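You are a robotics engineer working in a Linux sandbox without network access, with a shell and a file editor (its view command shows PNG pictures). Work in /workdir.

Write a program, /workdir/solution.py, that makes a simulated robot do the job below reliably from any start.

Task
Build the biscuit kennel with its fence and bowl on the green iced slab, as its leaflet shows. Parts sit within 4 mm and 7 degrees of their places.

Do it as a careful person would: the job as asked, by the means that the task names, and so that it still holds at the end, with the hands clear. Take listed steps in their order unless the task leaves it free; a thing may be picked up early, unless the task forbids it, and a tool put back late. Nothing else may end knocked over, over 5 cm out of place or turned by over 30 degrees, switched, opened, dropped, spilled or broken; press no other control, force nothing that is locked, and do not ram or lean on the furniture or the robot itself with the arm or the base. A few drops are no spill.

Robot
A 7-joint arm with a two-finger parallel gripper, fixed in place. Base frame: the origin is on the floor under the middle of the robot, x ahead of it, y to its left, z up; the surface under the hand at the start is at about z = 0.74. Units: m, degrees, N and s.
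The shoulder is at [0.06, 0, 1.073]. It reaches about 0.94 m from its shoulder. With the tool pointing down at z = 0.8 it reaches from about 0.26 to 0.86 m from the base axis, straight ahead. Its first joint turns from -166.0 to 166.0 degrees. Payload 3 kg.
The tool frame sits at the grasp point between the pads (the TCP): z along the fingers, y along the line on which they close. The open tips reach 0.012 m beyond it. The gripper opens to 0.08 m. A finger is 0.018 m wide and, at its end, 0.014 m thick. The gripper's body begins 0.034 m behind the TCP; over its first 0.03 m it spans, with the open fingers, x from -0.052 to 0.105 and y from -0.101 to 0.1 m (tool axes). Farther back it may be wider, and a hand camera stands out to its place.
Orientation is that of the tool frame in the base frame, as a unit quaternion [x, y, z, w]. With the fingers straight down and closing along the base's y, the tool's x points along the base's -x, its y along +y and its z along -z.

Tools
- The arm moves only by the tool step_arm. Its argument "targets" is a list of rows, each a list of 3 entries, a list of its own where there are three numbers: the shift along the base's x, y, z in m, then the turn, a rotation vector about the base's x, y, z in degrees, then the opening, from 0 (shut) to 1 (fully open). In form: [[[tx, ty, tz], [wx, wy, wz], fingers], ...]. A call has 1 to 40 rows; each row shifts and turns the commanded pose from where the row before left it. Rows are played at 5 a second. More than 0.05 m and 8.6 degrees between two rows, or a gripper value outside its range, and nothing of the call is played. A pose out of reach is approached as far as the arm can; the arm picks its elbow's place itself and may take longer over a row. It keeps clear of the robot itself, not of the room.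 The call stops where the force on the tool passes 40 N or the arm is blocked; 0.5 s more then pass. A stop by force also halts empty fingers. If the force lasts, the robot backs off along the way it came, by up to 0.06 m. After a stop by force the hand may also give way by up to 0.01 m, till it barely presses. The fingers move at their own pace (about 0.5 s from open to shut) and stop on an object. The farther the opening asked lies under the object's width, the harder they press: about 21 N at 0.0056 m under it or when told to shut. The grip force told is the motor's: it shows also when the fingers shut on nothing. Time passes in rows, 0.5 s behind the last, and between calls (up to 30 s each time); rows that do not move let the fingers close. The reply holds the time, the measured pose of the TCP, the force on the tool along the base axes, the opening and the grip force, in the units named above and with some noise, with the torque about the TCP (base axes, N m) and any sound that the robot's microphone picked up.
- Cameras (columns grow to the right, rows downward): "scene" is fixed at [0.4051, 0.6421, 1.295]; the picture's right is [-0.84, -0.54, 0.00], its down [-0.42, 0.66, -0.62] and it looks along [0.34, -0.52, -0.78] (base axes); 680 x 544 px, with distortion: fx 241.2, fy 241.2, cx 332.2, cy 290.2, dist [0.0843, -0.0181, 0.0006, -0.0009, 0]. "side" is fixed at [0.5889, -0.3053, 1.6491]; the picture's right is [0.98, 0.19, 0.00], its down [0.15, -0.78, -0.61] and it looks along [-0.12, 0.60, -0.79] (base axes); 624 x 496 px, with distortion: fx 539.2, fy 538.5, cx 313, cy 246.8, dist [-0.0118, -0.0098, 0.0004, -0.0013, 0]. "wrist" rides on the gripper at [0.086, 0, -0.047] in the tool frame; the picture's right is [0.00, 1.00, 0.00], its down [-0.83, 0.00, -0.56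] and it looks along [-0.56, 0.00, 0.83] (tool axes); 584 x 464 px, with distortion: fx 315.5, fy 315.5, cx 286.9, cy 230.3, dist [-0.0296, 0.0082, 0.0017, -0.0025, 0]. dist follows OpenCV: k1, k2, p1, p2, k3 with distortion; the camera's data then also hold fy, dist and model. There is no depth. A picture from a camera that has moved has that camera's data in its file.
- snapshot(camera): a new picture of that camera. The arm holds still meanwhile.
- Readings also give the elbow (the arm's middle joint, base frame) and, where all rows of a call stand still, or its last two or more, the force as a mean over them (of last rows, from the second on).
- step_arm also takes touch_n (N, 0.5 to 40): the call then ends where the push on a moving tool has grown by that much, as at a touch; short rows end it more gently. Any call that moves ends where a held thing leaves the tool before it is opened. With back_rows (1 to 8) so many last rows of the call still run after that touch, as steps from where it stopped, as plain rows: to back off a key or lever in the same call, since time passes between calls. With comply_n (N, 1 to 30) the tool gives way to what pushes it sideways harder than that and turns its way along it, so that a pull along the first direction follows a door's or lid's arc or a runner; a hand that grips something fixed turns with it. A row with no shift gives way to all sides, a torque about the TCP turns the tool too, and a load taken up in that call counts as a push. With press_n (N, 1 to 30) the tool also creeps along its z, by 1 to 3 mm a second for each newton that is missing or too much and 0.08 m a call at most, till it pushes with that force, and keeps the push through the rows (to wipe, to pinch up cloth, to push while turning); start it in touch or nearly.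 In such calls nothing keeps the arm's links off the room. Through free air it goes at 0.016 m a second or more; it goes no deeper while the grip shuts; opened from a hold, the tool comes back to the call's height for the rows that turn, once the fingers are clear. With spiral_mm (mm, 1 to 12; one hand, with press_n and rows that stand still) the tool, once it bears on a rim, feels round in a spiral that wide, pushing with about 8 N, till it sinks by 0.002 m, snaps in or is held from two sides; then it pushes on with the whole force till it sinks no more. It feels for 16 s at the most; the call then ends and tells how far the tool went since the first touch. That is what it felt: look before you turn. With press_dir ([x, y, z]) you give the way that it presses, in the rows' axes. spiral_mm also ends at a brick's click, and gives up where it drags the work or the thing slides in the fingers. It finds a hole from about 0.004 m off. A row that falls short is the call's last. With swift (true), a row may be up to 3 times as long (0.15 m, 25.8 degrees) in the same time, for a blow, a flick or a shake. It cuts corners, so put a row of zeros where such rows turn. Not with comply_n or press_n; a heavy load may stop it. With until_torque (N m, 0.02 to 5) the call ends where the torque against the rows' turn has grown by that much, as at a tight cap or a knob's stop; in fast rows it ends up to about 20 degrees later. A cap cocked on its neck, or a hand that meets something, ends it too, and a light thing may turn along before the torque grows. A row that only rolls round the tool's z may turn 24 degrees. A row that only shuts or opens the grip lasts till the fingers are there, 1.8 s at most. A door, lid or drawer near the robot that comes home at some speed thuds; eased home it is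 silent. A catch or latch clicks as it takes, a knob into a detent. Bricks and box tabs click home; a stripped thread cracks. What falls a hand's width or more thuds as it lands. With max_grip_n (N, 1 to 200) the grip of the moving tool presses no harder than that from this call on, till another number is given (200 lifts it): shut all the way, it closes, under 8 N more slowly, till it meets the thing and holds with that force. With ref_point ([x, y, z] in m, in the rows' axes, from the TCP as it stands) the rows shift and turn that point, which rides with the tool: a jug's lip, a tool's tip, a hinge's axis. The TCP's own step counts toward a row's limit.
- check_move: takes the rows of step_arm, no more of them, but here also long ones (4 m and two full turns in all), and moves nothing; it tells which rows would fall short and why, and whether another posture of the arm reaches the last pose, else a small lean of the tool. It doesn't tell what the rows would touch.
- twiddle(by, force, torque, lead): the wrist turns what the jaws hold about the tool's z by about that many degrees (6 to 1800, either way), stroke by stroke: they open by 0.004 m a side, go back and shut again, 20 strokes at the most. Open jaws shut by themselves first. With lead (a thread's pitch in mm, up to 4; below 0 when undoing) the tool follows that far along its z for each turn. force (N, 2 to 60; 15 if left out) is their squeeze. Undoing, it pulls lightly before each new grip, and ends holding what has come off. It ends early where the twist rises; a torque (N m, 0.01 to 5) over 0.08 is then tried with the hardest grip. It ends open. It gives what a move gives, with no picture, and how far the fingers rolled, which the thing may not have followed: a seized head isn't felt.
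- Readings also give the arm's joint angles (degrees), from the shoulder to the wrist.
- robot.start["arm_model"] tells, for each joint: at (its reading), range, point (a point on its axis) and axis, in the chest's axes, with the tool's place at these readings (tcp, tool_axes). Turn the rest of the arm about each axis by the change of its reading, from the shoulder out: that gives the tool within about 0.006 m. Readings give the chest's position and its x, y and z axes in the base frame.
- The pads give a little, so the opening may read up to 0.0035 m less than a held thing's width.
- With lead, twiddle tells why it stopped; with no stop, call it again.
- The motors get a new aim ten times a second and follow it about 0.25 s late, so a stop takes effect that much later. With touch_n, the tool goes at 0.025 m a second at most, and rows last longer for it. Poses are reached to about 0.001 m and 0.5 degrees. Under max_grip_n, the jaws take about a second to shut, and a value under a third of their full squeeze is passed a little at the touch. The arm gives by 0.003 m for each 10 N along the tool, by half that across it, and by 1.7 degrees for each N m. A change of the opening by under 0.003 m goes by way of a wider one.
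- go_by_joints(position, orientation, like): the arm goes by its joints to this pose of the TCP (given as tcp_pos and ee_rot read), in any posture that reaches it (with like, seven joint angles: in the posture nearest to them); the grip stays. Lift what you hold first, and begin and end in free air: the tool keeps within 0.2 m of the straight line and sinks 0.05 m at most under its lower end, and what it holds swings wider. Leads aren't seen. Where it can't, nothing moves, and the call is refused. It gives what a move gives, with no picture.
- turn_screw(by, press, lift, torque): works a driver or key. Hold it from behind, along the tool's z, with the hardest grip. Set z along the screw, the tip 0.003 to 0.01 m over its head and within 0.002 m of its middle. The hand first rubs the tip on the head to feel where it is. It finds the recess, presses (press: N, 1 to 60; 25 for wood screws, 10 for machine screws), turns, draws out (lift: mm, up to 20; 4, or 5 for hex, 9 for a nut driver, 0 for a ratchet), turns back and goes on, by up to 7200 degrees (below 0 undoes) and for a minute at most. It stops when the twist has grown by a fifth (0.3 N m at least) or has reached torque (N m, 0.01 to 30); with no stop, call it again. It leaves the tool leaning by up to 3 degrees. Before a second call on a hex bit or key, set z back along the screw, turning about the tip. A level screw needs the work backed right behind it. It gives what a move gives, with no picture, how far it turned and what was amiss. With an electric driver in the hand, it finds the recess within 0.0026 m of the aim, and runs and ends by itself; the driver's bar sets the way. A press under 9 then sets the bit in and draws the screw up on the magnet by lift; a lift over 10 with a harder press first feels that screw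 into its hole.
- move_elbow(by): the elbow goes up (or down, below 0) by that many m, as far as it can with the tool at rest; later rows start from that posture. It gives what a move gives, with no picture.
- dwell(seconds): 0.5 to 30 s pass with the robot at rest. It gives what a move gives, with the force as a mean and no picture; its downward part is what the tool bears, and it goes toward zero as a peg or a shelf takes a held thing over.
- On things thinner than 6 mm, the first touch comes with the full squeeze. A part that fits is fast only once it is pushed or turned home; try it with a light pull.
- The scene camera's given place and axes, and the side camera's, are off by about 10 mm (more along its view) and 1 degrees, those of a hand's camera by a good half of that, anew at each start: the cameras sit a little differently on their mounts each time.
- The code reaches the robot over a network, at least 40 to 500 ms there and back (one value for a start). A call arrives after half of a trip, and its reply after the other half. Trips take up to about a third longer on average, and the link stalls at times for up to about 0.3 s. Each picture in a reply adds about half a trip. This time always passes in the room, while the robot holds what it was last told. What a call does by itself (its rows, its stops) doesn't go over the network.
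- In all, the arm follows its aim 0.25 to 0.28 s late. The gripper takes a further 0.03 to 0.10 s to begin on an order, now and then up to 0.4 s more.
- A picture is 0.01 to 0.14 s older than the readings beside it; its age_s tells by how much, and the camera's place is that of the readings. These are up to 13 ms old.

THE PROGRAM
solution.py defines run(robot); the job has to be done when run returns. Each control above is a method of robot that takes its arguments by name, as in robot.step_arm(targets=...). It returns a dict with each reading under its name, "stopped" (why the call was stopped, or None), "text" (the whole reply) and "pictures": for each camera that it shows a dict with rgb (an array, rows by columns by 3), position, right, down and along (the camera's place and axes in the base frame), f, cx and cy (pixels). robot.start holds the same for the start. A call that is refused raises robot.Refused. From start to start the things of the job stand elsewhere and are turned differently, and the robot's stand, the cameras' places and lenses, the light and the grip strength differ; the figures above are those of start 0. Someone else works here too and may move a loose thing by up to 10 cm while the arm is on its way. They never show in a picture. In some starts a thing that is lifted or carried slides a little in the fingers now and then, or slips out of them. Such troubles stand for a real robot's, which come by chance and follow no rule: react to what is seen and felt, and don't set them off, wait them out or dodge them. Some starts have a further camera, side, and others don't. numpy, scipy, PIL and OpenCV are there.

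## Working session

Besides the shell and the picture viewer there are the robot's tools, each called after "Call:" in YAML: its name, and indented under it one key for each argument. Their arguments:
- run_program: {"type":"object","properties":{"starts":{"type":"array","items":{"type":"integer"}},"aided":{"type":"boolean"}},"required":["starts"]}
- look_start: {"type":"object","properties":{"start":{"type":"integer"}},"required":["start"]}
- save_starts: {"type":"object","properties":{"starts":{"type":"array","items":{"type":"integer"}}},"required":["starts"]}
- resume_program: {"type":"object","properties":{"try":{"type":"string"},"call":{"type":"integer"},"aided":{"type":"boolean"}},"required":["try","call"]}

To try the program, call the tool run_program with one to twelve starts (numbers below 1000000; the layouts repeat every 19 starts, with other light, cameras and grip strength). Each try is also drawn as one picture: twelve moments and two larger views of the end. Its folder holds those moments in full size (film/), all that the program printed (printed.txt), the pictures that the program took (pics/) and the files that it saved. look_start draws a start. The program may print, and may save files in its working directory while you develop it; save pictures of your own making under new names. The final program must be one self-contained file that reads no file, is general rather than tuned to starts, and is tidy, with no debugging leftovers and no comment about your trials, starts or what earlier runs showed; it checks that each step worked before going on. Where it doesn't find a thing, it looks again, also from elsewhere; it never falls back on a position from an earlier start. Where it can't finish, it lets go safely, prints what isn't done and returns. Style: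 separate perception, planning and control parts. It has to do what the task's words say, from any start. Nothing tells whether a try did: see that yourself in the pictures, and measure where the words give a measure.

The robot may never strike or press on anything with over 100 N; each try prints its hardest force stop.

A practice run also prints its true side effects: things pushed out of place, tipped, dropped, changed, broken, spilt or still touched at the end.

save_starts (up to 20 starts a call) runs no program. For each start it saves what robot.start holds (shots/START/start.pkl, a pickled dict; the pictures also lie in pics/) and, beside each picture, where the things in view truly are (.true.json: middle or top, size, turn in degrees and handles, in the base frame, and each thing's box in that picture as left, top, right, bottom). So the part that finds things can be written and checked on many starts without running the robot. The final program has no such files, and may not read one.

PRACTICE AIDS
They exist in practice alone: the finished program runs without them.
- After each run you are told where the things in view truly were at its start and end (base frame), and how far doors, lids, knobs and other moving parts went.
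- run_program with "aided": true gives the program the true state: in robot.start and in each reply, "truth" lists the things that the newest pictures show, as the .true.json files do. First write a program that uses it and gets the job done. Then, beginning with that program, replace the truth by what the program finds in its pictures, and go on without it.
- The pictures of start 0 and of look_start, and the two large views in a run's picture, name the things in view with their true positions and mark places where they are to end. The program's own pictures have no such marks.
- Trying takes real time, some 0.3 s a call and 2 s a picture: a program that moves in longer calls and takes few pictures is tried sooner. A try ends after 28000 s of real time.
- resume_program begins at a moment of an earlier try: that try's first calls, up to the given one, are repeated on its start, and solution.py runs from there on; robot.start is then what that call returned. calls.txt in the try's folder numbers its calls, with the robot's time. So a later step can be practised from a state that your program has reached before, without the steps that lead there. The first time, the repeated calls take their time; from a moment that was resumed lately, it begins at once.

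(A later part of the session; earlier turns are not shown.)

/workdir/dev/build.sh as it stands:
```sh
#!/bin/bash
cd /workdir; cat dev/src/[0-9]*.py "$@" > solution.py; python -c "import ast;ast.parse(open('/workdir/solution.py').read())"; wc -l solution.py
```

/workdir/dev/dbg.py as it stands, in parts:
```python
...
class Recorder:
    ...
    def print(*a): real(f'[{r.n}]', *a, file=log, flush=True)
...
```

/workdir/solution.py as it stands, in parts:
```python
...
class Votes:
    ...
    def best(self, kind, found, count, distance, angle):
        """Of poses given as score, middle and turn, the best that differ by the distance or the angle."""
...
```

```bash
cd /workdir/dev; cp ../solution.py clean_021.py; cat > chk.py <<'E'
import sys,numpy as np
# line: start slabx slaby slabyaw | 14 x,y pairs (mm)
REL=dict(g1=[(-50,45)],g2=[(-50,-35)],w=[(-10,5),(-90,5)],r=[(-50-35.2,5),(-50+35.2,5)],s=[(-50,5)],p=[(32,-68),(112,-68),(112,-20),(112,60)],rl=[(112,20),(72,-68)],b=[(64,18)])
order='g1 g2 w w r r s p p p p rl rl b'.split()
for l in sys.stdin:
    v=list(map(float,l.split()))
    if not v: continue
    P=np.reshape(v[4:],(-1,2))-v[1:3]; best=None
    for yaw in v[3]+np.linspace(-.5,.5,11):
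        a=np.radians(yaw); Q=P@np.array([[np.cos(a),-np.sin(a)],[np.sin(a),np.cos(a)]])
        d=np.array([np.linalg.norm(np.array(REL[k])-q,axis=1).min() for k,q in zip(order,Q)])
        if best is None or d[7:11].sum()<best[7:11].sum(): best=d
    print(int(v[0]),'max %.1f'%best.max(),order[best.argmax()],best.round(1))
E
python chk.py <<'E'
200 639 501 -45 635 568 579 511 636 511 579 568 581 564 632 513 607 540 760 464 703 407 613 430 671 373 731 435 643 402 696 469
201 532 465 -45 528 532 472 475 528 475 472 532 474 528 526 478 501 505 564 337 654 428 598 372 507 394 626 399 535 365 590 432
202 639 429 -45 635 496 578 440 634 440 579 496 581 493 632 443 607 468 613 359 761 392 704 336 670 303 732 365 641 331 696 397
203 603 465 -45 599 532 542 476 598 476 542 532 545 529 597 480 571 504 669 372 725 429 634 338 577 395 698 400 606 366 661 432
204 568 429 -45 564 496 508 439 564 439 508 495 510 492 561 442 536 467 689 392 598 302 632 336 542 359 661 364 571 330 625 397
205 529 388 -44 524 456 469 398 526 399 467 454 472 453 522 401 496 427 596 296 563 262 504 317 652 353 624 324 533 289 588 357
206 603 465 -45 599 532 542 475 600 475 542 532 545 529 597 479 571 504 578 395 669 372 725 428 634 337 697 400 606 366 660 432
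207 674 465 -45 670 531 614 475 670 475 614 532 616 528 668 478 643 503 649 394 796 427 739 371 705 338 767 399 677 365 732 432
208 635 357 -46 633 424 575 368 632 368 576 426 579 422 628 370 604 396 755 318 608 286 697 263 663 229 727 291 637 257 692 324
209 568 359 -45 564 426 508 370 565 369 509 426 511 423 561 372 536 398 633 266 689 321 543 288 599 231 662 294 572 260 626 327
210 599 322 -44 594 389 539 331 595 333 537 387 541 385 591 334 567 361 632 195 721 287 666 230 575 251 694 259 603 223 657 290
211 603 465 -45 599 532 543 475 600 475 543 531 546 529 596 477 571 502 634 338 725 429 577 394 668 372 697 400 606 366 661 433
E
cd ..; ls runs/021_start208 runs/021_start208/pics | head -20; ls runs/021_start208/pics | wc -l; awk '{printf "%s:%s ", $1, substr($4,1,4)}' runs/021_start208/calls.txt | sed 's/:step//g' | cut -c900-2600
```

```text
200 max 2.0 r [0.7 0.8 0.8 0.4 1.8 2.  0.3 0.5 0.8 0.5 1.5 1.3 1.5 1.1]
201 max 1.6 s [0.2 0.3 0.7 0.5 1.1 1.4 1.6 0.9 0.9 0.5 0.2 1.5 1.1 0.8]
202 max 1.5 w [0.5 1.  1.5 0.2 1.3 0.1 0.2 0.9 0.4 0.3 1.3 1.1 1.3 1.1]
203 max 1.5 w [0.2 1.1 1.5 0.6 1.1 1.4 0.3 0.5 0.2 0.8 1.2 1.4 0.3 0.8]
204 max 2.1 r [1.  1.  0.8 1.6 2.1 1.1 1.2 0.7 0.5 0.9 0.5 0.7 0.9 1.2]
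205 max 2.6 r [0.9 0.7 0.9 0.5 2.6 0.9 0.9 0.  0.6 1.1 1.  1.  0.9 0.5]
206 max 1.3 r [0.5 1.1 0.8 0.9 1.3 0.9 0.2 0.8 1.  0.4 0.7 0.7 0.2 1.1]
207 max 1.7 r [1.3 0.7 0.8 0.3 1.7 1.4 1.2 0.7 1.1 0.6 0.4 0.8 1.1 0.4]
208 max 1.9 rl [0.3 1.1 0.4 0.7 0.9 1.2 0.7 1.  0.9 1.2 0.  1.3 1.9 0.9]
209 max 1.3 rl [0.6 0.3 0.8 1.  0.4 1.  0.3 0.5 1.2 0.7 0.7 0.8 1.3 0.6]
210 max 2.1 r [0.4 0.7 0.5 1.5 0.3 2.1 0.7 0.2 0.2 0.6 0.4 0.9 0.4 0.6]
211 max 2.0 r [0.4 0.5 0.8 1.1 0.4 2.  1.8 0.4 0.6 0.7 0.3 0.6 0.  0.4]
runs/021_start208:
calls.txt
film
film.png
pics
printed.txt
solution.py

runs/021_start208/pics:
000_scene.json
000_scene.png
000_side.json
000_side.png
000_wrist.json
000_wrist.png
002_wrist.json
002_wrist.png
005_wrist.json
005_wrist.png
007_wrist.json
264
ap 186 187 188 189 190 191 192:snap 193 194:snap 195 196:snap 197 198:snap 199 200 201 202 203 204 205 206 207:snap 208 209 210 211 212 213 214 215 216:snap 217 218:snap 219 220:snap 221 222:snap 223 224 225 226 227 228 229 230 231 232:snap 233 234 235 236 237 238:snap 239 240 241 242 243 244 245 246:snap 247 248 249 250 251 252 253 254 255:snap 256 257 258 259 260 261 262 263 264 265 266:snap 267 268 269 270 271 272 273 274 275 276 277:snap 278 279 280 281 282 283 284 285 286 287:snap 288 289 290 291 292 293 294:snap 295 296 297 298 299 300 301 302 303 304 305:snap 306 307 308 309 310 311 312 313 314:snap 315 316 317 318 319 320 321 322 323:snap 324 325 326 327 328 329 330 331 332:snap 333 334 335 336 337 338 339 340 341 342 343:snap 344 345 346 347 348 349:snap 350 351 352 353:snap 354 355 356:snap 357 358 359 360 361 362 363 364 365 366 367:snap 368 369:snap 370 371:snap 372 373:snap 374 375 376:move 377:snap 378 379:snap 380 381:snap 382 383:move 384:snap 385 386:snap 387 388:snap 389 390 391 392 393 394 395 396:snap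 397 398 399 400 401 402 403 404 405:snap 406 407:snap 408 409 410:snap 411 412:snap 413 414 415 416 417 418 419:snap 420 421 422 423 424 425 426 427 428 429:snap 430 431:snap 432 433 434:snap 435 436:snap 437 438 439 440 441 442 443 444:snap 445 446 447 448 449 450 451 452 453 454 455:snap 456 457:snap 458 459:snap 460 461:snap 462 463 464 465 466 467 468 469 470 471:snap 472 473 474 475 476 477 478:snap 479 480:snap 481 482 483:snap 484 485:snap 486 487 488 489 490 491 492 493 494:snap 495 496 497 498 499 500 501:snap 502 503:snap 504 505:snap 506 507:snap 508 509 510 511 512 513 514 515:snap 516 517 518 519 520 521 522 523:snap 524 525:snap 526 527:snap 
```

```bash
cd /workdir/dev; cat > pics.py <<'E'
import sys,cv2,numpy as np
d=sys.argv[1]; ims=[]
for n in sys.argv[3:]:
    im=cv2.imread(f'/workdir/runs/{d}/pics/{int(n):03d}_wrist.png')
    if im is None: print('no',n); continue
    if sys.argv[2]=='c': im=cv2.resize(im[170:464,140:440],None,fx=1.3,fy=1.3,interpolation=cv2.INTER_CUBIC)
    else: im=cv2.resize(im,None,fx=.67,fy=.67,interpolation=cv2.INTER_AREA)
    cv2.putText(im,n,(5,20),0,.7,(0,255,255),2); ims.append(im)
while len(ims)%4: ims.append(ims[0]*0)
cv2.imwrite('/workdir/dev/a.png',np.vstack([np.hstack(ims[i:i+4]) for i in range(0,len(ims),4)]))
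E
python pics.py 021_start208 f 220 222 232 238 246 255 277 305 332 356 367 369; cd ..; awk '{printf "%s:%s ", $1, substr($4,1,4)}' runs/021_start210/calls.txt | sed 's/[0-9]*:step//g; s/:snap//g; s/  */ /g' | cut -c1-700
```

```text
no 220
no 222
no 232
no 238
no 246
no 255
no 277
no 305
no 332
no 356
no 367
no 369
 2 4 6 8 10 12 14 16 18 20 22:move 23 25:move 26 28 30 32 34 36 38 40 42 44 46 48 50 52 54 61 70 72 74 76 85 92 94 96 98 108 116 118 120 122 128 137 145 154 164 173 186 194 202 211 220 230 237 245 248 255 257 259 261:move 262 265:move 266 268 270:move 271 273:move 274 276 278 287 294 302 304 306 308 316 325 327 330 332 339 348 350 352 354 362 371 373 375:move 376 378 388 396 398 401 403 412 418 420 422 424 434 442 444 446 448 457 464 466 469 471 478 487 489 491 493 500 507 509 511 513 521 527 529 532:move 533 535 537 539 542 544 546 548 [ WARN:0@0.010] global loadsave.cpp:275 findDecoder imread_('/workdir/runs/021_start208/pics/220_wrist.png'): can't open/read file: check file path/integrity
[ WARN:0@0.010] global loadsave.cpp:275 findDecoder imread_('/workdir/runs/021_start208/pics/222_wrist.png'): can't open/read file: check file path/integrity
[ WARN:0@0.010] global loadsave.cpp:275 findDecoder imread_('/workdir/runs/021_start208/pics/232_wrist.png'): can't open/read file: check file path/integrity
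[ WARN:0@0.010] global loadsave.cpp:275 findDecoder imread_('/workdir/runs/021_start208/pics/238_wrist.png'): can't open/read file: check file path/integrity
[ WARN:0@0.010] global loadsave.cpp:275 findDecoder imread_('/workdir/runs/021_start208/pics/246_wrist.png'): can't open/read file: check file path/integrity
[ WARN:0@0.010] global loadsave.cpp:275 findDecoder imread_('/workdir/runs/021_start208/pics/255_wrist.png'): can't open/read file: check file path/integrity
[ WARN:0@0.010] global loadsave.cpp:275 findDecoder imread_('/workdir/runs/021_start208/pics/277_wrist.png'): can't open/read file: check file path/integrity
[ WARN:0@0.010] global loadsave.cpp:275 findDecoder imread_('/workdir/runs/021_start208/pics/305_wrist.png'): can't open/read file: check file path/integrity
[ WARN:0@0.010] global loadsave.cpp:275 findDecoder imread_('/workdir/runs/021_start208/pics/332_wrist.png'): can't open/read file: check file path/integrity
[ WARN:0@0.010] global loadsave.cpp:275 findDecoder imread_('/workdir/runs/021_start208/pics/356_wrist.png'): can't open/read file: check file path/integrity
[ WARN:0@0.010] global loadsave.cpp:275 findDecoder imread_('/workdir/runs/021_start208/pics/367_wrist.png'): can't open/read file: check file path/integrity
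[ WARN:0@0.010] global loadsave.cpp:275 findDecoder imread_('/workdir/runs/021_start208/pics/369_wrist.png'): can't open/read file: check file path/integrity
Traceback (most recent call last):
  File "/workdir/dev/pics.py", line 10, in <module>
    cv2.imwrite('/workdir/dev/a.png',np.vstack([np.hstack(ims[i:i+4]) for i in range(0,len(ims),4)]))
                                     ~~~~~~~~~^^^^^^^^^^^^^^^^^^^^^^^^^^^^^^^^^^^^^^^^^^^^^^^^^^^^^^
ValueError: need at least one array to concatenate
```

View /workdir/dev/a.png

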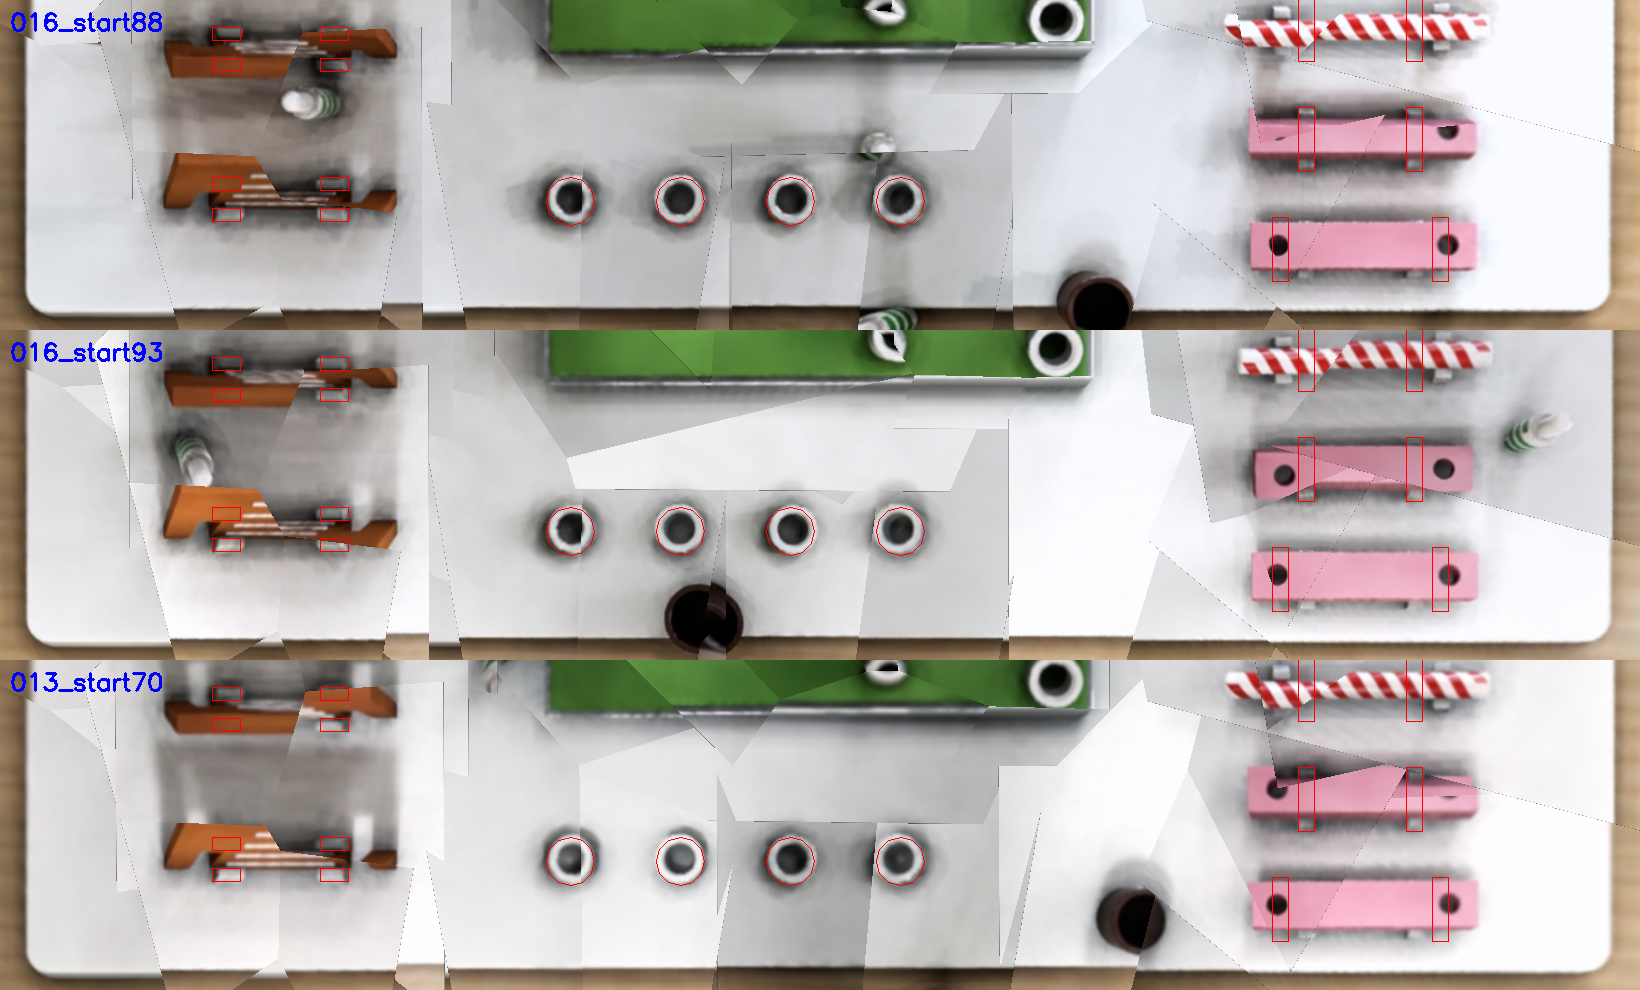

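```bash
cd /workdir/dev; cat > pics.py <<'E'
import sys,cv2,numpy as np,glob
d=sys.argv[1]; ims=[]
snaps=[int(l.split()[0]) for l in open(f'/workdir/runs/{d}/calls.txt') if 'snapshot' in l]
files=sorted(glob.glob(f'/workdir/runs/{d}/pics/*_wrist.png'),key=lambda f:int(f.split('/')[-1].split('_')[0]))[1:]; print(len(snaps),len(files)); F=dict(zip(snaps,files))
for n in sys.argv[3:]:
    im=cv2.imread(F[int(n)])
    if sys.argv[2]=='c': im=cv2.resize(im[170:464,140:440],None,fx=1.3,fy=1.3,interpolation=cv2.INTER_CUBIC)
    else: im=cv2.resize(im,None,fx=.67,fy=.67,interpolation=cv2.INTER_AREA)
    cv2.putText(im,n,(5,20),0,.7,(0,255,255),2); ims.append(im)
while len(ims)%4: ims.append(ims[0]*0)
cv2.imwrite('/workdir/dev/a.png',np.vstack([np.hstack(ims[i:i+4]) for i in range(0,len(ims),4)]))
E
python pics.py 021_start210 f 120 122 128 137 145 164 186 211 237 248 257 278; cp a.png b.png; python pics.py 021_start208 f 220 222 232 238 246 255 277 305 332 356 367 369
```

```text
128 128
129 129
```

View /workdir/dev/a.png

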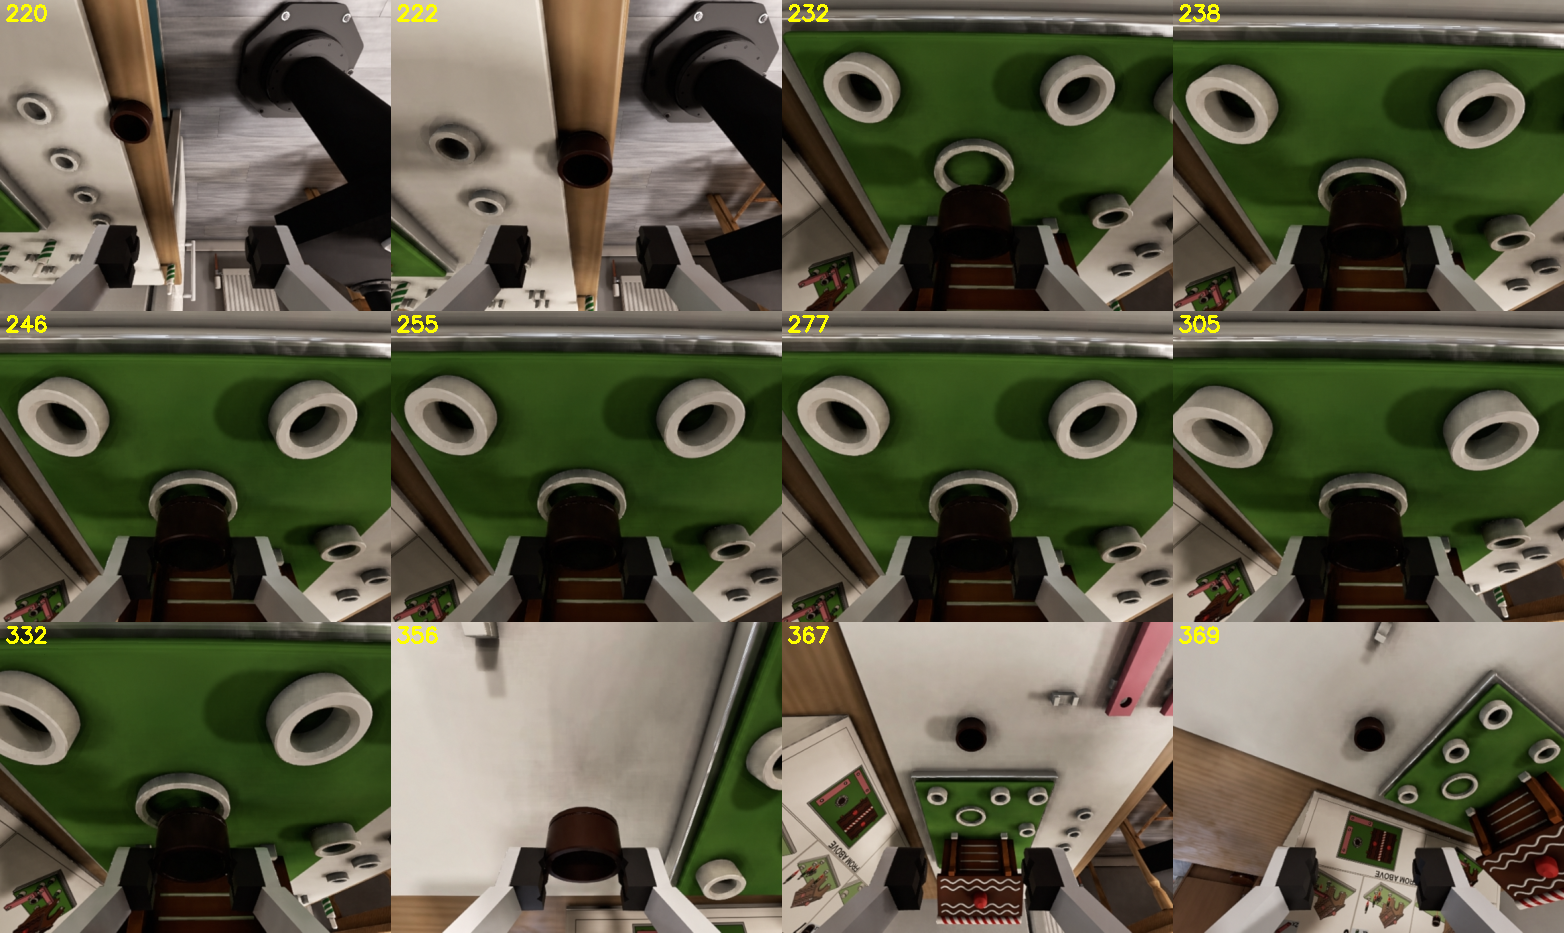

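View /workdir/dev/b.png

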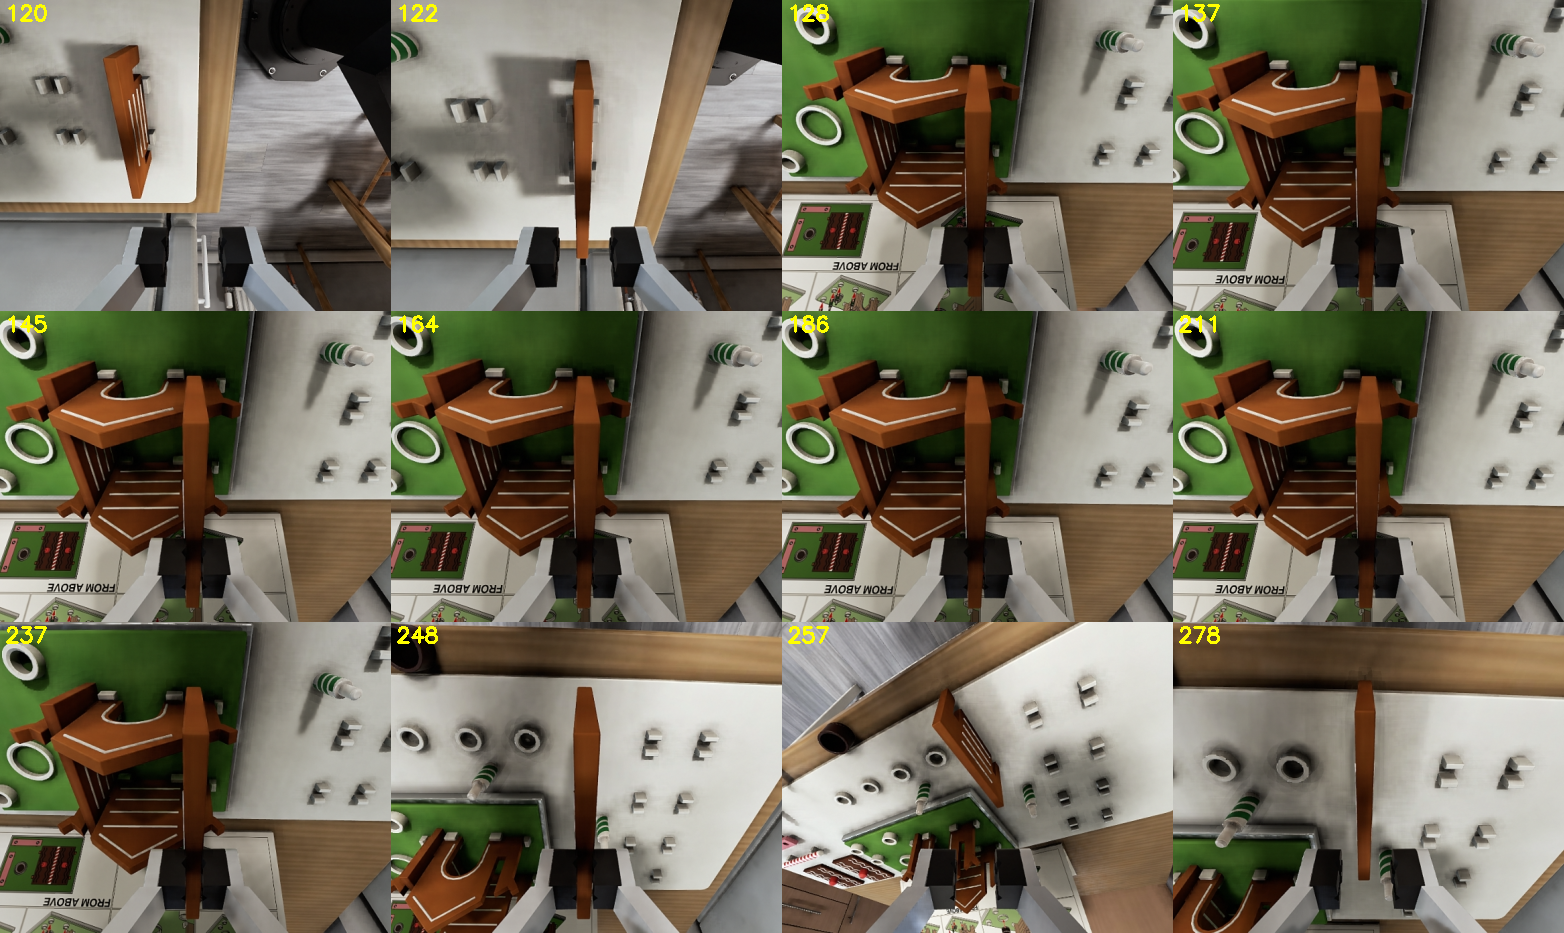

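```bash
cd /workdir/dev; sed -i "s/^LIMIT, DROPS = .*/LIMIT, DROPS = 4200, {}/" dbg.py; echo "{'closed gable': .05, 'doorway gable': .1, 'side wall': .1, 'roof': .25, 'ridge stick': .4, 'bowl': .4, 'post': .25, 'rail': .3}" > drops.txt; ./build.sh dev/dbg.py; df -h /workdir | tail -1; cat t22.py t23.py; sed -n 40,100p lib.py
```

```text
2194 solution.py
/dev/vda        252G  2.7G   79G   4% /
from lib import *
# truth changes over time
run=sys.argv[1]; last={}; prevn={}
F=None
for e in stream(run):
    if 'board' in e and e.get('n',0)>60 and F is None: F=e['board']
for e in stream(run):
    r=e['reply']
    if 'truth' not in r or not r.get('pictures'): continue
    for t in r['truth']:
        p=apply(inverse(F),np.array(t['centre'])*1000); k=t['name']
        old=last.setdefault(k,[])
        near=[o for o in old if length(o[0]-p)<2.5 and abs(o[1]-t['tilt'])<3]
        if near: near[0][2]=e.get('n',0)
        else:
            if e.get('n',0)>48: print(e.get('n'),'t=%.0f'%r.get('clock',0),'/'.join(e['tag'][1:]),k,p.round(1),'yaw',t['yaw']+45,'tilt',t['tilt'])
            old.append([p,t['tilt'],e.get('n',0)])
for k,o in last.items():
    if len(sys.argv)>2 and sys.argv[2] in k: print(k,[(a.round(),b,c) for a,b,c in o])
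from lib import *
run=sys.argv[1]; a,b=int(sys.argv[2]),int(sys.argv[3]); ims=[]
for e in stream(run):
    if a<=e.get('n',-1)<=b:
        r=e['reply']
        if 'tcp_pos' in r:
            T=inverse(e['board'])@frame(Rotation.from_quat(r['ee_rot']).as_matrix(),np.array(r['tcp_pos'])*1000)
            print(e['n'],'/'.join(e['tag'][2:]),'t',r['clock'],T[:3,3].round(1),'h %.0f lean %.0f'%(split_turn(T)[0],length(split_turn(T)[1])),'F',(np.array(r['wrist_force'])@e['board'][:3,:3]).round(1),'op',round(r['opening']*1000,1),r['grip_force'],len(e['args'].get('targets',[])),r['stopped'])
            if len(sys.argv)>4: print(r['text'])
        elif e['call']=='snapshot':
            print(e['n'],'snapshot',[(t['name'],apply(inverse(e['board']),np.array(t['centre'])*1000).round(1),t['yaw'],t['tilt']) for t in r.get('truth',[]) if 'board' in t['name'] or 'bowl' in t['name'] or 'slab' in t['name']])
            ims.append(bgr(view_of(e))[::-1,::-1])
if ims: sheet(ims,min(3,len(ims)))
            g=[t for t in json.load(open(f'/workdir/shots/{s}/pics/000_{c}.true.json'))['things'] if t['name'].startswith('closed')]
            if g: break
        o=np.array(g[0]['centre'][:2])*1000-turn(z=-45)[:2,:2]@[-270,115]; o0=np.array([529.2,319.7]); o=o0+np.round((o-o0)/35.355)*35.355
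        ORG[s]=move(o[0],o[1],749.1)@turn(z=-45)
    return ORG[s]
NAMES={'closed':CLOSED_GABLE,'doorway':DOORWAY_GABLE,'wall':WALL,'roof':ROOF,'stick':STICK,'bowl':BOWL,'post':POST,'rail':RAIL}
def from_truth(truth,F):
    out=[]
    for t in truth:
        k=[v for n,v in NAMES.items() if n in t['name']]
        if not k: continue
        k=k[0]; p=apply(inverse(F),np.array(t['centre'])*1000); y=t['yaw']+45
        R=turn(z=y-90)@ON_SIDE if k is STICK else turn(z=y)
        th=Thing(k,move(*p)@R@move(*-k.middle)); th.tilt=t['tilt']; out.append(th)
    return out
def layout(s):
    th={}
    for f in glob.glob(f'/workdir/shots/{s}/pics/*.true.json'):
        for t in json.load(open(f))['things']: th[(t['name'],tuple(t['centre']))]=t
    return from_truth(th.values(),board_of(s))
def start_of(s): return pickle.load(open(f'/workdir/shots/{s}/start.pkl','rb'))
KINDS={k.name:k for k in NAMES.values()}
def records(run):
    out=[]
    with open(f'/workdir/runs/{run}/rec.pkl','rb') as f:
        while True:
            try: out.append(pickle.load(f))
            except EOFError: return out
def shots_of(rec): return [e for e in rec if e['call']=='snapshot' and 'wrist' in e['reply']['pictures']]
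def view_of(e,cal=None):
    cal=cal or e
    v=View(e['reply']['pictures']['wrist'],e['opening'],cal['white']); g=inverse(cal['board'])@v.given
    v.camera=g@cal['mount_error']; v.tool=g@inverse(MG); v.e=e; return v
class Stub: pass
def eye_for(board,s=0):
    arm=Stub(); arm.reach=Reach(start_of(s%19)); arm.reach.board=board; arm.opening=80
    eye=Eye(None,arm); eye.mounts=[MG]; return eye
S8=[21,23,26,27,28,29,30,31,33,35,36,37]
import os
def cal_views(s,run='008'):
    sh=[]
    for e in stream(f'{run}_start{s}'):
        if e['call']=='snapshot': sh.append(e)
        if len(sh)==(17 if run=='008' else 24): break
    vs=[view_of(e,sh[-1]) for e in sh]; f=f'/workdir/dev/cal_{run}_{s}.pkl'
    eye=eye_for(sh[-1]['board'],s); eye.mount_error=sh[-1]['mount_error']
    if os.path.exists(f): eye.arm.reach.board,eye.mount_error=pickle.load(open(f,'rb'))
    for v in vs: eye.locate(v)
    if not os.path.exists(f):
        eye.calibrate(vs); pickle.dump((eye.arm.reach.board,eye.mount_error),open(f,'wb'))
    th={}
    for e in sh:
        for t in e['reply']['truth']: th[(t['name'],tuple(t['centre']))]=t
    return vs,from_truth(th.values(),eye.arm.reach.board)
def compare(found,truth):
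    out=''; used=set()
    for t in truth:
        c=[f for f in found if f.kind is t.kind and length(f.middle-t.middle)<15]
        if not c: out+=f' MISS {t.kind.name}{t.middle.round()}'
        else:
            f=c[0]; used.add(f); d=length(f.middle-t.middle); a=abs(angle_between(f.pose[:3,2],t.pose[:3,2])); a=min(a,180-a)
```

Call:
run_program:
  starts: [208,210,205,207]
  aided: true

```text
start 208: the program ran to its end; ended at 848 s after 386 calls; force stops 0; side effects: none; picture: runs/022_start208/film.png
truly, at the start (base frame, m): closed biscuit gable middle [0.49, 0.592, 0.799], turned -45.0 degrees; biscuit doorway gable middle [0.437, 0.539, 0.799], turned -45.0 degrees; biscuit side wall middle [0.384, 0.486, 0.78], turned -45.0 degrees; biscuit side wall middle [0.331, 0.433, 0.78], turned -45.0 degrees; dark biscuit roof middle [0.812, 0.228, 0.761], turned -45.0 degrees; dark biscuit roof middle [0.886, 0.154, 0.761], turned -45.0 degrees; red striped ridge stick middle [0.772, 0.111, 0.763], turned 45.0 degrees; green striped fence post middle [0.38, 0.611, 0.774], turned 162.0 degrees; green striped fence post middle [0.456, 0.444, 0.774], turned -134.0 degrees; green striped fence post middle [0.252, 0.404, 0.765], turned -104.0 degrees; green striped fence post middle [0.5, 0.516, 0.774], turned 74.0 degrees; pink wafer rail middle [0.734, 0.072, 0.76], turned -45.0 degrees; pink wafer rail middle [0.695, 0.034, 0.76], turned -45.0 degrees; little carob bowl middle [0.489, 0.174, 0.75], turned -161.0 degrees; white baking board middle [0.599, 0.32, 0.751], turned -45.0 degrees; iced lawn slab middle [0.638, 0.359, 0.763], turned -45.0 degrees
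truly, at the end (base frame, m): closed biscuit gable middle [0.634, 0.425, 0.817], turned -45.0 degrees; biscuit doorway gable middle [0.577, 0.369, 0.817], turned -45.0 degrees; biscuit side wall middle [0.634, 0.369, 0.798], turned -135.0 degrees; biscuit side wall middle [0.578, 0.425, 0.798], turned -136.0 degrees; dark biscuit roof middle [0.581, 0.423, 0.857], turned 134.0 degrees; dark biscuit roof middle [0.632, 0.372, 0.857], turned -45.0 degrees; red striped ridge stick middle [0.606, 0.398, 0.873], turned 134.0 degrees; green striped fence post middle [0.759, 0.321, 0.792], turned 117.0 degrees; green striped fence post middle [0.612, 0.288, 0.792], turned -8.0 degrees; green striped fence post middle [0.702, 0.265, 0.792], turned -103.0 degrees; green striped fence post middle [0.669, 0.232, 0.792], turned 163.0 degrees; pink wafer rail middle [0.73, 0.292, 0.805], turned 45.0 degrees; pink wafer rail middle [0.64, 0.26, 0.805], turned 135.0 degrees; little carob bowl middle [0.696, 0.325, 0.776], turned -160.0 degrees; iced lawn slab middle [0.638, 0.358, 0.763], turned -45.0 degrees; white baking board middle [0.599, 0.319, 0.751], turned -45.0 degrees

start 210: the program ran to its end; ended at 877 s after 444 calls; force stops 0; side effects: none; picture: runs/022_start210/film.png
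truly, at the start (base frame, m): closed biscuit gable middle [0.454, 0.557, 0.799], turned -45.0 degrees; biscuit doorway gable middle [0.401, 0.504, 0.799], turned -45.0 degrees; biscuit side wall middle [0.348, 0.451, 0.78], turned -45.0 degrees; biscuit side wall middle [0.295, 0.398, 0.78], turned -45.0 degrees; dark biscuit roof middle [0.776, 0.193, 0.761], turned -45.0 degrees; dark biscuit roof middle [0.851, 0.118, 0.761], turned -45.0 degrees; red striped ridge stick middle [0.737, 0.076, 0.763], turned 45.0 degrees; green striped fence post middle [0.583, 0.07, 0.774], turned -40.0 degrees; green striped fence post middle [0.417, 0.424, 0.774], turned 151.0 degrees; green striped fence post middle [0.491, 0.09, 0.765], turned -81.0 degrees; green striped fence post middle [0.452, 0.289, 0.774], turned 88.0 degrees; pink wafer rail middle [0.699, 0.037, 0.76], turned -45.0 degrees; pink wafer rail middle [0.66, -0.002, 0.76], turned -45.0 degrees; little carob bowl middle [0.406, 0.183, 0.75], turned 107.0 degrees; white baking board middle [0.564, 0.284, 0.751], turned -45.0 degrees; iced lawn slab middle [0.603, 0.323, 0.763], turned -45.0 degrees
truly, at the end (base frame, m): closed biscuit gable middle [0.599, 0.391, 0.817], turned -45.0 degrees; biscuit doorway gable middle [0.542, 0.334, 0.817], turned -45.0 degrees; biscuit side wall middle [0.598, 0.334, 0.798], turned -135.0 degrees; biscuit side wall middle [0.542, 0.391, 0.798], turned -135.0 degrees; dark biscuit roof middle [0.544, 0.387, 0.857], turned -45.0 degrees; dark biscuit roof middle [0.597, 0.338, 0.857], turned -45.0 degrees; red striped ridge stick middle [0.57, 0.362, 0.873], turned 136.0 degrees; green striped fence post middle [0.633, 0.196, 0.792], turned 5.0 degrees; green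 striped fence post middle [0.724, 0.286, 0.792], turned 58.0 degrees; green striped fence post middle [0.667, 0.23, 0.792], turned -21.0 degrees; green striped fence post middle [0.576, 0.252, 0.792], turned 163.0 degrees; pink wafer rail middle [0.696, 0.258, 0.805], turned 45.0 degrees; pink wafer rail middle [0.604, 0.225, 0.805], turned 135.0 degrees; little carob bowl middle [0.659, 0.29, 0.776], turned 19.0 degrees; iced lawn slab middle [0.602, 0.323, 0.763], turned -45.0 degrees; white baking board middle [0.564, 0.284, 0.751], turned -45.0 degrees

start 205: the program ran to its end; ended at 861 s after 376 calls; force stops 0; side effects: none; picture: runs/022_start205/film.png
truly, at the start (base frame, m): closed biscuit gable middle [0.384, 0.627, 0.799], turned -45.0 degrees; biscuit doorway gable middle [0.331, 0.574, 0.799], turned -45.0 degrees; biscuit side wall middle [0.278, 0.521, 0.78], turned -45.0 degrees; biscuit side wall middle [0.225, 0.468, 0.78], turned -45.0 degrees; dark biscuit roof middle [0.706, 0.263, 0.761], turned -45.0 degrees; dark biscuit roof middle [0.796, 0.1, 0.761], turned 136.0 degrees; red striped ridge stick middle [0.666, 0.146, 0.763], turned 45.0 degrees; green striped fence post middle [0.185, 0.417, 0.765], turned 13.0 degrees; green striped fence post middle [0.508, 0.074, 0.765], turned 8.0 degrees; green striped fence post middle [0.45, 0.289, 0.774], turned -127.0 degrees; green striped fence post middle [0.223, 0.518, 0.774], turned 156.0 degrees; pink wafer rail middle [0.628, 0.107, 0.76], turned -45.0 degrees; pink wafer rail middle [0.589, 0.069, 0.76], turned -45.0 degrees; little carob bowl middle [0.547, 0.166, 0.758], turned 128.0 degrees; white baking board middle [0.494, 0.355, 0.751], turned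 -45.0 degrees; iced lawn slab middle [0.532, 0.394, 0.763], turned -45.0 degrees
truly, at the end (base frame, m): closed biscuit gable middle [0.529, 0.461, 0.817], turned -45.0 degrees; biscuit doorway gable middle [0.473, 0.405, 0.817], turned -45.0 degrees; biscuit side wall middle [0.529, 0.404, 0.798], turned -135.0 degrees; biscuit side wall middle [0.473, 0.461, 0.798], turned -135.0 degrees; dark biscuit roof middle [0.476, 0.459, 0.857], turned -45.0 degrees; dark biscuit roof middle [0.526, 0.407, 0.857], turned 135.0 degrees; red striped ridge stick middle [0.501, 0.433, 0.873], turned 135.0 degrees; green striped fence post middle [0.598, 0.301, 0.792], turned 12.0 degrees; green striped fence post middle [0.564, 0.267, 0.792], turned 52.0 degrees; green striped fence post middle [0.507, 0.324, 0.792], turned -120.0 degrees; green striped fence post middle [0.654, 0.358, 0.792], turned 66.0 degrees; pink wafer rail middle [0.626, 0.328, 0.805], turned 45.0 degrees; pink wafer rail middle [0.536, 0.295, 0.805], turned 135.0 degrees; little carob bowl middle [0.59, 0.362, 0.776], turned 158.0 degrees; iced lawn slab middle [0.533, 0.394, 0.763], turned -45.0 degrees; white baking board middle [0.494, 0.355, 0.751], turned -45.0 degrees

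start 207: the program ran to its end; ended at 970 s after 384 calls; force stops 0; side effects: none; picture: runs/022_start207/film.png
truly, at the start (base frame, m): closed biscuit gable middle [0.525, 0.698, 0.799], turned -45.0 degrees; biscuit doorway gable middle [0.472, 0.645, 0.799], turned -45.0 degrees; biscuit side wall middle [0.419, 0.592, 0.78], turned -45.0 degrees; biscuit side wall middle [0.366, 0.539, 0.78], turned -45.0 degrees; dark biscuit roof middle [0.847, 0.334, 0.761], turned -45.0 degrees; dark biscuit roof middle [0.914, 0.231, 0.761], turned -102.0 degrees; red striped ridge stick middle [0.808, 0.217, 0.763], turned 45.0 degrees; green striped fence post middle [0.567, 0.601, 0.774], turned -154.0 degrees; green striped fence post middle [0.363, 0.599, 0.774], turned -42.0 degrees; green striped fence post middle [0.491, 0.673, 0.774], turned 100.0 degrees; green striped fence post middle [0.837, 0.133, 0.774], turned 144.0 degrees; pink wafer rail middle [0.769, 0.178, 0.76], turned -45.0 degrees; pink wafer rail middle [0.73, 0.139, 0.76], turned -45.0 degrees; little carob bowl middle [0.485, 0.358, 0.758], turned 100.0 degrees
truly, at the end (base frame, m): closed biscuit gable middle [0.67, 0.531, 0.817], turned 135.0 degrees; biscuit doorway gable middle [0.614, 0.475, 0.817], turned -45.0 degrees; biscuit side wall middle [0.67, 0.474, 0.798], turned -135.0 degrees; biscuit side wall middle [0.614, 0.532, 0.798], turned -135.0 degrees; dark biscuit roof middle [0.616, 0.528, 0.857], turned -45.0 degrees; dark biscuit roof middle [0.668, 0.478, 0.857], turned -45.0 degrees; red striped ridge stick middle [0.642, 0.503, 0.873], turned 135.0 degrees; green striped fence post middle [0.649, 0.394, 0.792], turned -49.0 degrees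; green striped fence post middle [0.795, 0.428, 0.792], turned 93.0 degrees; green striped fence post middle [0.739, 0.372, 0.792], turned 116.0 degrees; green striped fence post middle [0.706, 0.337, 0.792], turned -171.0 degrees; pink wafer rail middle [0.768, 0.4, 0.805], turned 45.0 degrees; pink wafer rail middle [0.677, 0.365, 0.805], turned 135.0 degrees; little carob bowl middle [0.732, 0.432, 0.776], turned 117.0 degrees; iced lawn slab middle [0.674, 0.465, 0.763], turned -45.0 degrees; white baking board middle [0.635, 0.426, 0.751], turned -45.0 degrees
```

```bash
cd /workdir; for s in 208 210 205 207; do echo == $s; grep "Setback\|END\|Traceback\|PARK\|DRAG\|stuck\|!!\|SLAB\|Not done" runs/022_start$s/log.txt | cut -c1-200;  done; grep -A22 "bowl: bowl" runs/022_start208/log.txt | cut -c1-150; grep "held\|touch\|to seat" runs/022_start210/log.txt | cut -c1-110
```

```text
== 208
[194]    SLAB MOVED [-0.2 -0.7 -0.   0.  -0.  -0.2] 0.5608140460651114 0.9348162186603085
[276]    SLAB MOVED [-0.2  1.   0.   0.   0.  -0.1] 0.9048460545037514 1.1063495280487443
[292]    SLAB MOVED [ 0.2 -1.2  0.  -0.  -0.   0.2] 0.7006748216626549 1.0188866552297002
[386] END [] clock 848.3 calls 386 cpu 43
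== 210
[153] Setback: stopped in row 16: the held thing left the tool; the commanded pose is now the measured one.
[174] Setback: stopped in row 1: the held thing left the tool; the commanded pose is now the measured one.
[199]    SLAB MOVED [-0.8 -0.5  0.  -0.  -0.   0.1] 0.54897353828305 0.9493231001540905
[222]    SLAB MOVED [ 1.5  0.  -0.   0.   0.   0.1] 0.5263611171345325 0.7872039638460233
[244]    SLAB MOVED [-0.7 -0.  -0.   0.  -0.  -0.3] 0.75708612051386 0.9774531398506968
[341]    SLAB MOVED [ 0.2 -0.7  0.  -0.  -0.   0.1] 0.8384951482923859 1.041195025531542
[354]    SLAB MOVED [-0.4  0.4  0.  -0.  -0.  -0. ] 0.9151296499498316 1.1269778103658552
[444] END [] clock 877.3 calls 444 cpu 46
== 205
[376] END [] clock 861.1 calls 376 cpu 43
== 207
[157] right roof: roof PARK roof [135.  -90.   -0.2] yaw 90.0 tilt 0.0 q 1.00 cost 11.5 from [335.2  59.9  12.1] w 18 h -132 lean 39 post [   6.   19. -159.] h -165 lean 39 post [ 186.   17. -102.]
[384] END [] clock 969.8 calls 384 cpu 52
[205] bowl: bowl to seat cost 5.8 from [  25.6 -180.1    1.9] w 32 h 180 lean 8 post [ 320.   19. -117.] h 180 lean 8 post [  80.   50. -111.]
[207]      examine bowl [  26.8 -182.2   -5.8] yaw -0.2 tilt 0.0 q 1.21 [2.7 0. ]
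[209]      examine bowl [  25.5 -181.5   -7.1] yaw 0.2 tilt 0.0 q 0.92 [1.3 0. ]
[215]      gripped 30.5 [-0.7 -1.1  0.1] [-0.3  0.2  1.6  0.2 -0.1  0.1]
[219]      held [ 0.1 -0.3  0.3  0.   0.4 -0. ] 0.58
[222]      touch (0, 0) 1.2 [ 0.4 -0.3  1.2 -0.1  0.2  0.2] [-0.6  0.3  0.7]
[226]      examine bowl [63.1 72.8 18.7] yaw -180.0 tilt 0.0 q 1.11 [1.2 0. ]
[228]      examine bowl [63.7 72.9 19.1] yaw -179.9 tilt 0.0 q 1.13 [1.1 0. ]
[228]    seated [1.1 0. ]
[228] post 1: post to seat cost 4.1 from [-188.7  -13.8   25.9] w 14 h 39 lean 16 post [234.  17.  63.] h 165 lean 16 post [176.  38. -99.]
[231]      examine post [-189.4  -14.1    0.9] yaw 23.9 tilt 0.0 q 0.95 [0.8 0. ]
[233]      examine post [-188.8  -13.9    0.4] yaw 24.0 tilt 0.0 q 1.17 [0.4 0. ]
[239]      gripped 13.299999999999999 [-1.1 -0.5 -0.8] [ 0.1  0.1 -0.1  0.   0.   0.2]
[243]      held [ 0.2 -0.1 -0.3  0.1  0.2 -0. ] 0.85
[246]      touch (0, 0) 9.1 [ 0.1  0.6  9.1  0.3 -0.   0.1] [-1.1  0.2 -0.1]
[248]      touch (0, 0) 0.5 [ 0.2  0.   0.5  0.2 -0.1  0.1] [1.4 0.3 2.1]
[252]      examine post [ 32.  -13.2  18.4] yaw 165.0 tilt 0.0 q 1.50 [0.4 0. ]
[254]      examine post [ 31.4 -13.1  18.2] yaw 165.0 tilt 0.0 q 1.45 [0.6 0. ]
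[254]    seated [0.6 0. ]
[254] post 2: post to seat cost 2.9 from [-208.5   68.9   25.6] w 14 h 30 lean 0 post [124.  39.  64.] h 120 lean 0 post [153.  37. -54.]
[257]      examine post [-208.6   68.6    0.6] yaw 0.1 tilt 0.0 q 0.73 [0.3 0. ]
[259]      examine post [-208.6   68.7    0.4] yaw 0.2 tilt 0.0 q 0.84 [0.3 0. ]
[265]      gripped 13.0 [ 0.8 -0.2 -0.9] [-0.2  0.3  1.1 -0.   0.3 -0. ]
[50] back gable: closed gable to seat cost 1.1 from [-270.1  115.3   49.4] w 8 h -180 lean 0 post [124.  44. -
[61]      held [-0.1 -0.1  0.2  0.  -0.1  0.1] 1.11
[64]      touch (0, 0) -0.1 [ 0.4  1.7 -0.1  0.   0.1 -0.1] [-0.1 -0.3 -0.3]
[70] front gable: doorway gable to seat cost 1.1 from [-270.1   40.2   49.4] w 8 h -180 lean 0 post [198.  35.
[82]      held [ 0.   0.7 -0.2 -0.1 -0.   0.1] 1.14
[84]      touch (0, 0) 6.6 [ 0.5 -0.7  6.6 -0.  -0.1 -0.2] [-0.7  2.1  1. ]
[86]      touch (0, 0) -0.3 [ 0.9 -0.6 -0.3 -0.3  0.  -0.2] [-1.8  1.1  2.6]
[92] right wall: side wall to seat cost 1.2 from [-270.2  -34.9   30.7] w 8 h 180 lean 0 post [268.  25. -78.]
[106]      held [-0.2  0.3  0.5  0.  -0.3 -0.1] 1.04
[111]      touch (0, 0) -0.5 [-0.6 -0.9 -0.5  0.2 -0.3 -0.2] [0.6 0.1 0.3]
[117] left wall: side wall to seat cost 1.2 from [-270.  -109.9   31. ] w 8 h -180 lean 0 post [340.  18. -76.
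[130]      held [ 0.1 -0.   0.3 -0.1 -0.  -0. ] 1.1
[133]      touch (0, 0) 39.6 [-1.   1.8 39.6 -0.2  0.1 -0. ] [-0.2 -0.6 -0.6]
[135]      touch (0, 0) 5.9 [-0.9  1.   5.9  0.2  0.2  0.1] [-0.4  0.1  0.2]
[137]      touch (0, 0) -0.7 [-0.6  1.1 -0.7  0.1  0.2  0.1] [1.1 1.5 1. ]
[143] left roof: roof to seat cost 3.8 from [215.   84.8  12.3] w 18 h 105 lean 0 post [ 59.  48. -45.] h 105 
[153] Setback: stopped in row 16: the held thing left the tool; the commanded pose is now the measured one.
[164] left roof: roof to seat cost 3.8 from [213.8  85.   12.1] w 18 h 105 lean 0 post [ 59.  48. -45.] h 105 
[174] Setback: stopped in row 1: the held thing left the tool; the commanded pose is now the measured one.
[185] left roof: roof to seat cost 3.8 from [211.4  86.   12.7] w 18 h 106 lean 0 post [ 60.  48. -46.] h 105 
[199]      held [-0.7  0.   1.1  0.2 -1.2  0.5] 0.97
[203]      touch (0, 0) -1.5 [-0.1  0.  -1.5  0.1 -0.2 -0.2] [ 0.7 -1.6 -0.7]
[209] right roof: roof to seat cost 4.0 from [320.9  84.7  12.1] w 18 h 90 lean 8 post [ 23.  50. -39.] h 87 l
[222]      held [-0.1 -0.9 -0.   0.3 -0.7  0.2] 0.78
[227]      touch (0, 0) -1.7 [ 1.5  1.4 -1.7  0.1 -0.1 -0.3] [ 1.6 -0.3 -0.2]
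[233] ridge stick: ridge stick to seat cost 2.2 from [269.2 -26.2  13.5] w 12 h -0 lean 0 post [119.  39.  51.
[244]      held [-0.8 -0.2 -0.4  0.   0.4  0.3] 1.57
[249]      touch (0, 0) 0.2 [0.1 0.6 0.2 0.2 0.1 0.1] [0.4 0.4 0.5]
[255] bowl: bowl to seat cost 5.4 from [ -39.9 -183.6    1.9] w 32 h -91 lean 8 post [ 375.   18. -195.] h 180
[266]      held [-0.2 -1.   0.4  0.1 -0.7  0. ] 0.84
[271]      touch (0, 0) 4.2 [-0.3 -0.4  4.2 -0.5  0.   0.1] [ 0.4 -0.4  0.5]
[273]      touch (0, 0) 0.1 [ 0.6 -0.5  0.1 -0.3 -0.2 -0.1] [0.1 0.8 0.3]
[279] post 1: post to seat cost 5.1 from [-81.5 -75.3  26. ] w 14 h 45 lean 8 post [332.   9.  40.] h 120 lean
[293]      held [ 0.5  0.9  0.1 -0.1  0.6 -0. ] 1.34
[298]      touch (0, 0) -0.4 [ 0.6 -0.5 -0.4 -0.1 -0.1 -0. ] [-1.4  0.6  1. ]
[304] post 2: post to seat cost 2.7 from [ 165.1 -138.5   24.9] w 14 h 75 lean 0 post [273.  22. -22.] h 120 l
[315]      held [ 0.2  0.8 -0.7  0.3  0.2  0. ] 0.94
[319]      touch (0, 0) 8.9 [ 1.1  0.   8.9  0.1  0.4 -0.1] [ 0.2  0.2 -0.4]
[321]      touch (0, 0) 0.4 [ 0.1 -1.5  0.4  0.4  0.2 -0.1] [0.8 1.6 1.2]
[327] post 3: post to seat cost 3.0 from [  85.4 -188.4   16.1] w 14 h 75 lean 0 post [356.  13. -18.] h 135 l
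[341]      held [ 0.3  0.6 -0.5  0.2  0.4  0. ] 1.1
[346]      touch (0, 0) 8.7 [0.5 0.5 8.7 0.1 0.2 0.1] [-0.1 -1.  -0.1]
[348]      touch (0, 0) 0.0 [ 0.1 -0.8  0.   0.2 -0.1  0.1] [-0.4  0.2  0.4]
[354] post 4: post to seat cost 2.8 from [-202.6   -4.    25.4] w 14 h 153 lean 0 post [246.  25. -58.] h 60 l
[370]      held [ 0.3 -0.3 -0.4 -0.1  0.3 -0. ] 1.03
[373]      touch (0, 0) 0.2 [-0.5  0.2  0.2 -0.2 -0.2  0.1] [ 0.5 -1.3  0.1]
[379] side rail: rail to seat cost 2.0 from [270.  -79.   11.6] w 22 h 1 lean 0 post [159.  33.  48.] h 90 lea
[392]      held [-0.4  0.4  1.1 -0.  -0.3  0.1] 0.94
[395]      touch (0, 0) -1.5 [ 0.1  0.1 -1.5  0.1 -0.   0.3] [-0.  -0.4  2. ]
[401] front rail: rail to seat cost 2.2 from [ 270.1 -134.4   10.8] w 22 h -0 lean 0 post [199.  28.  45.] h 1
[414]      held [-0.3  0.4  1.2 -0.  -0.3  0.1] 0.88
[417]      touch (0, 0) -1.5 [-1.5  0.7 -1.5 -0.2 -0.2 -0.2] [ 0.3 -0.1  0.6]
```

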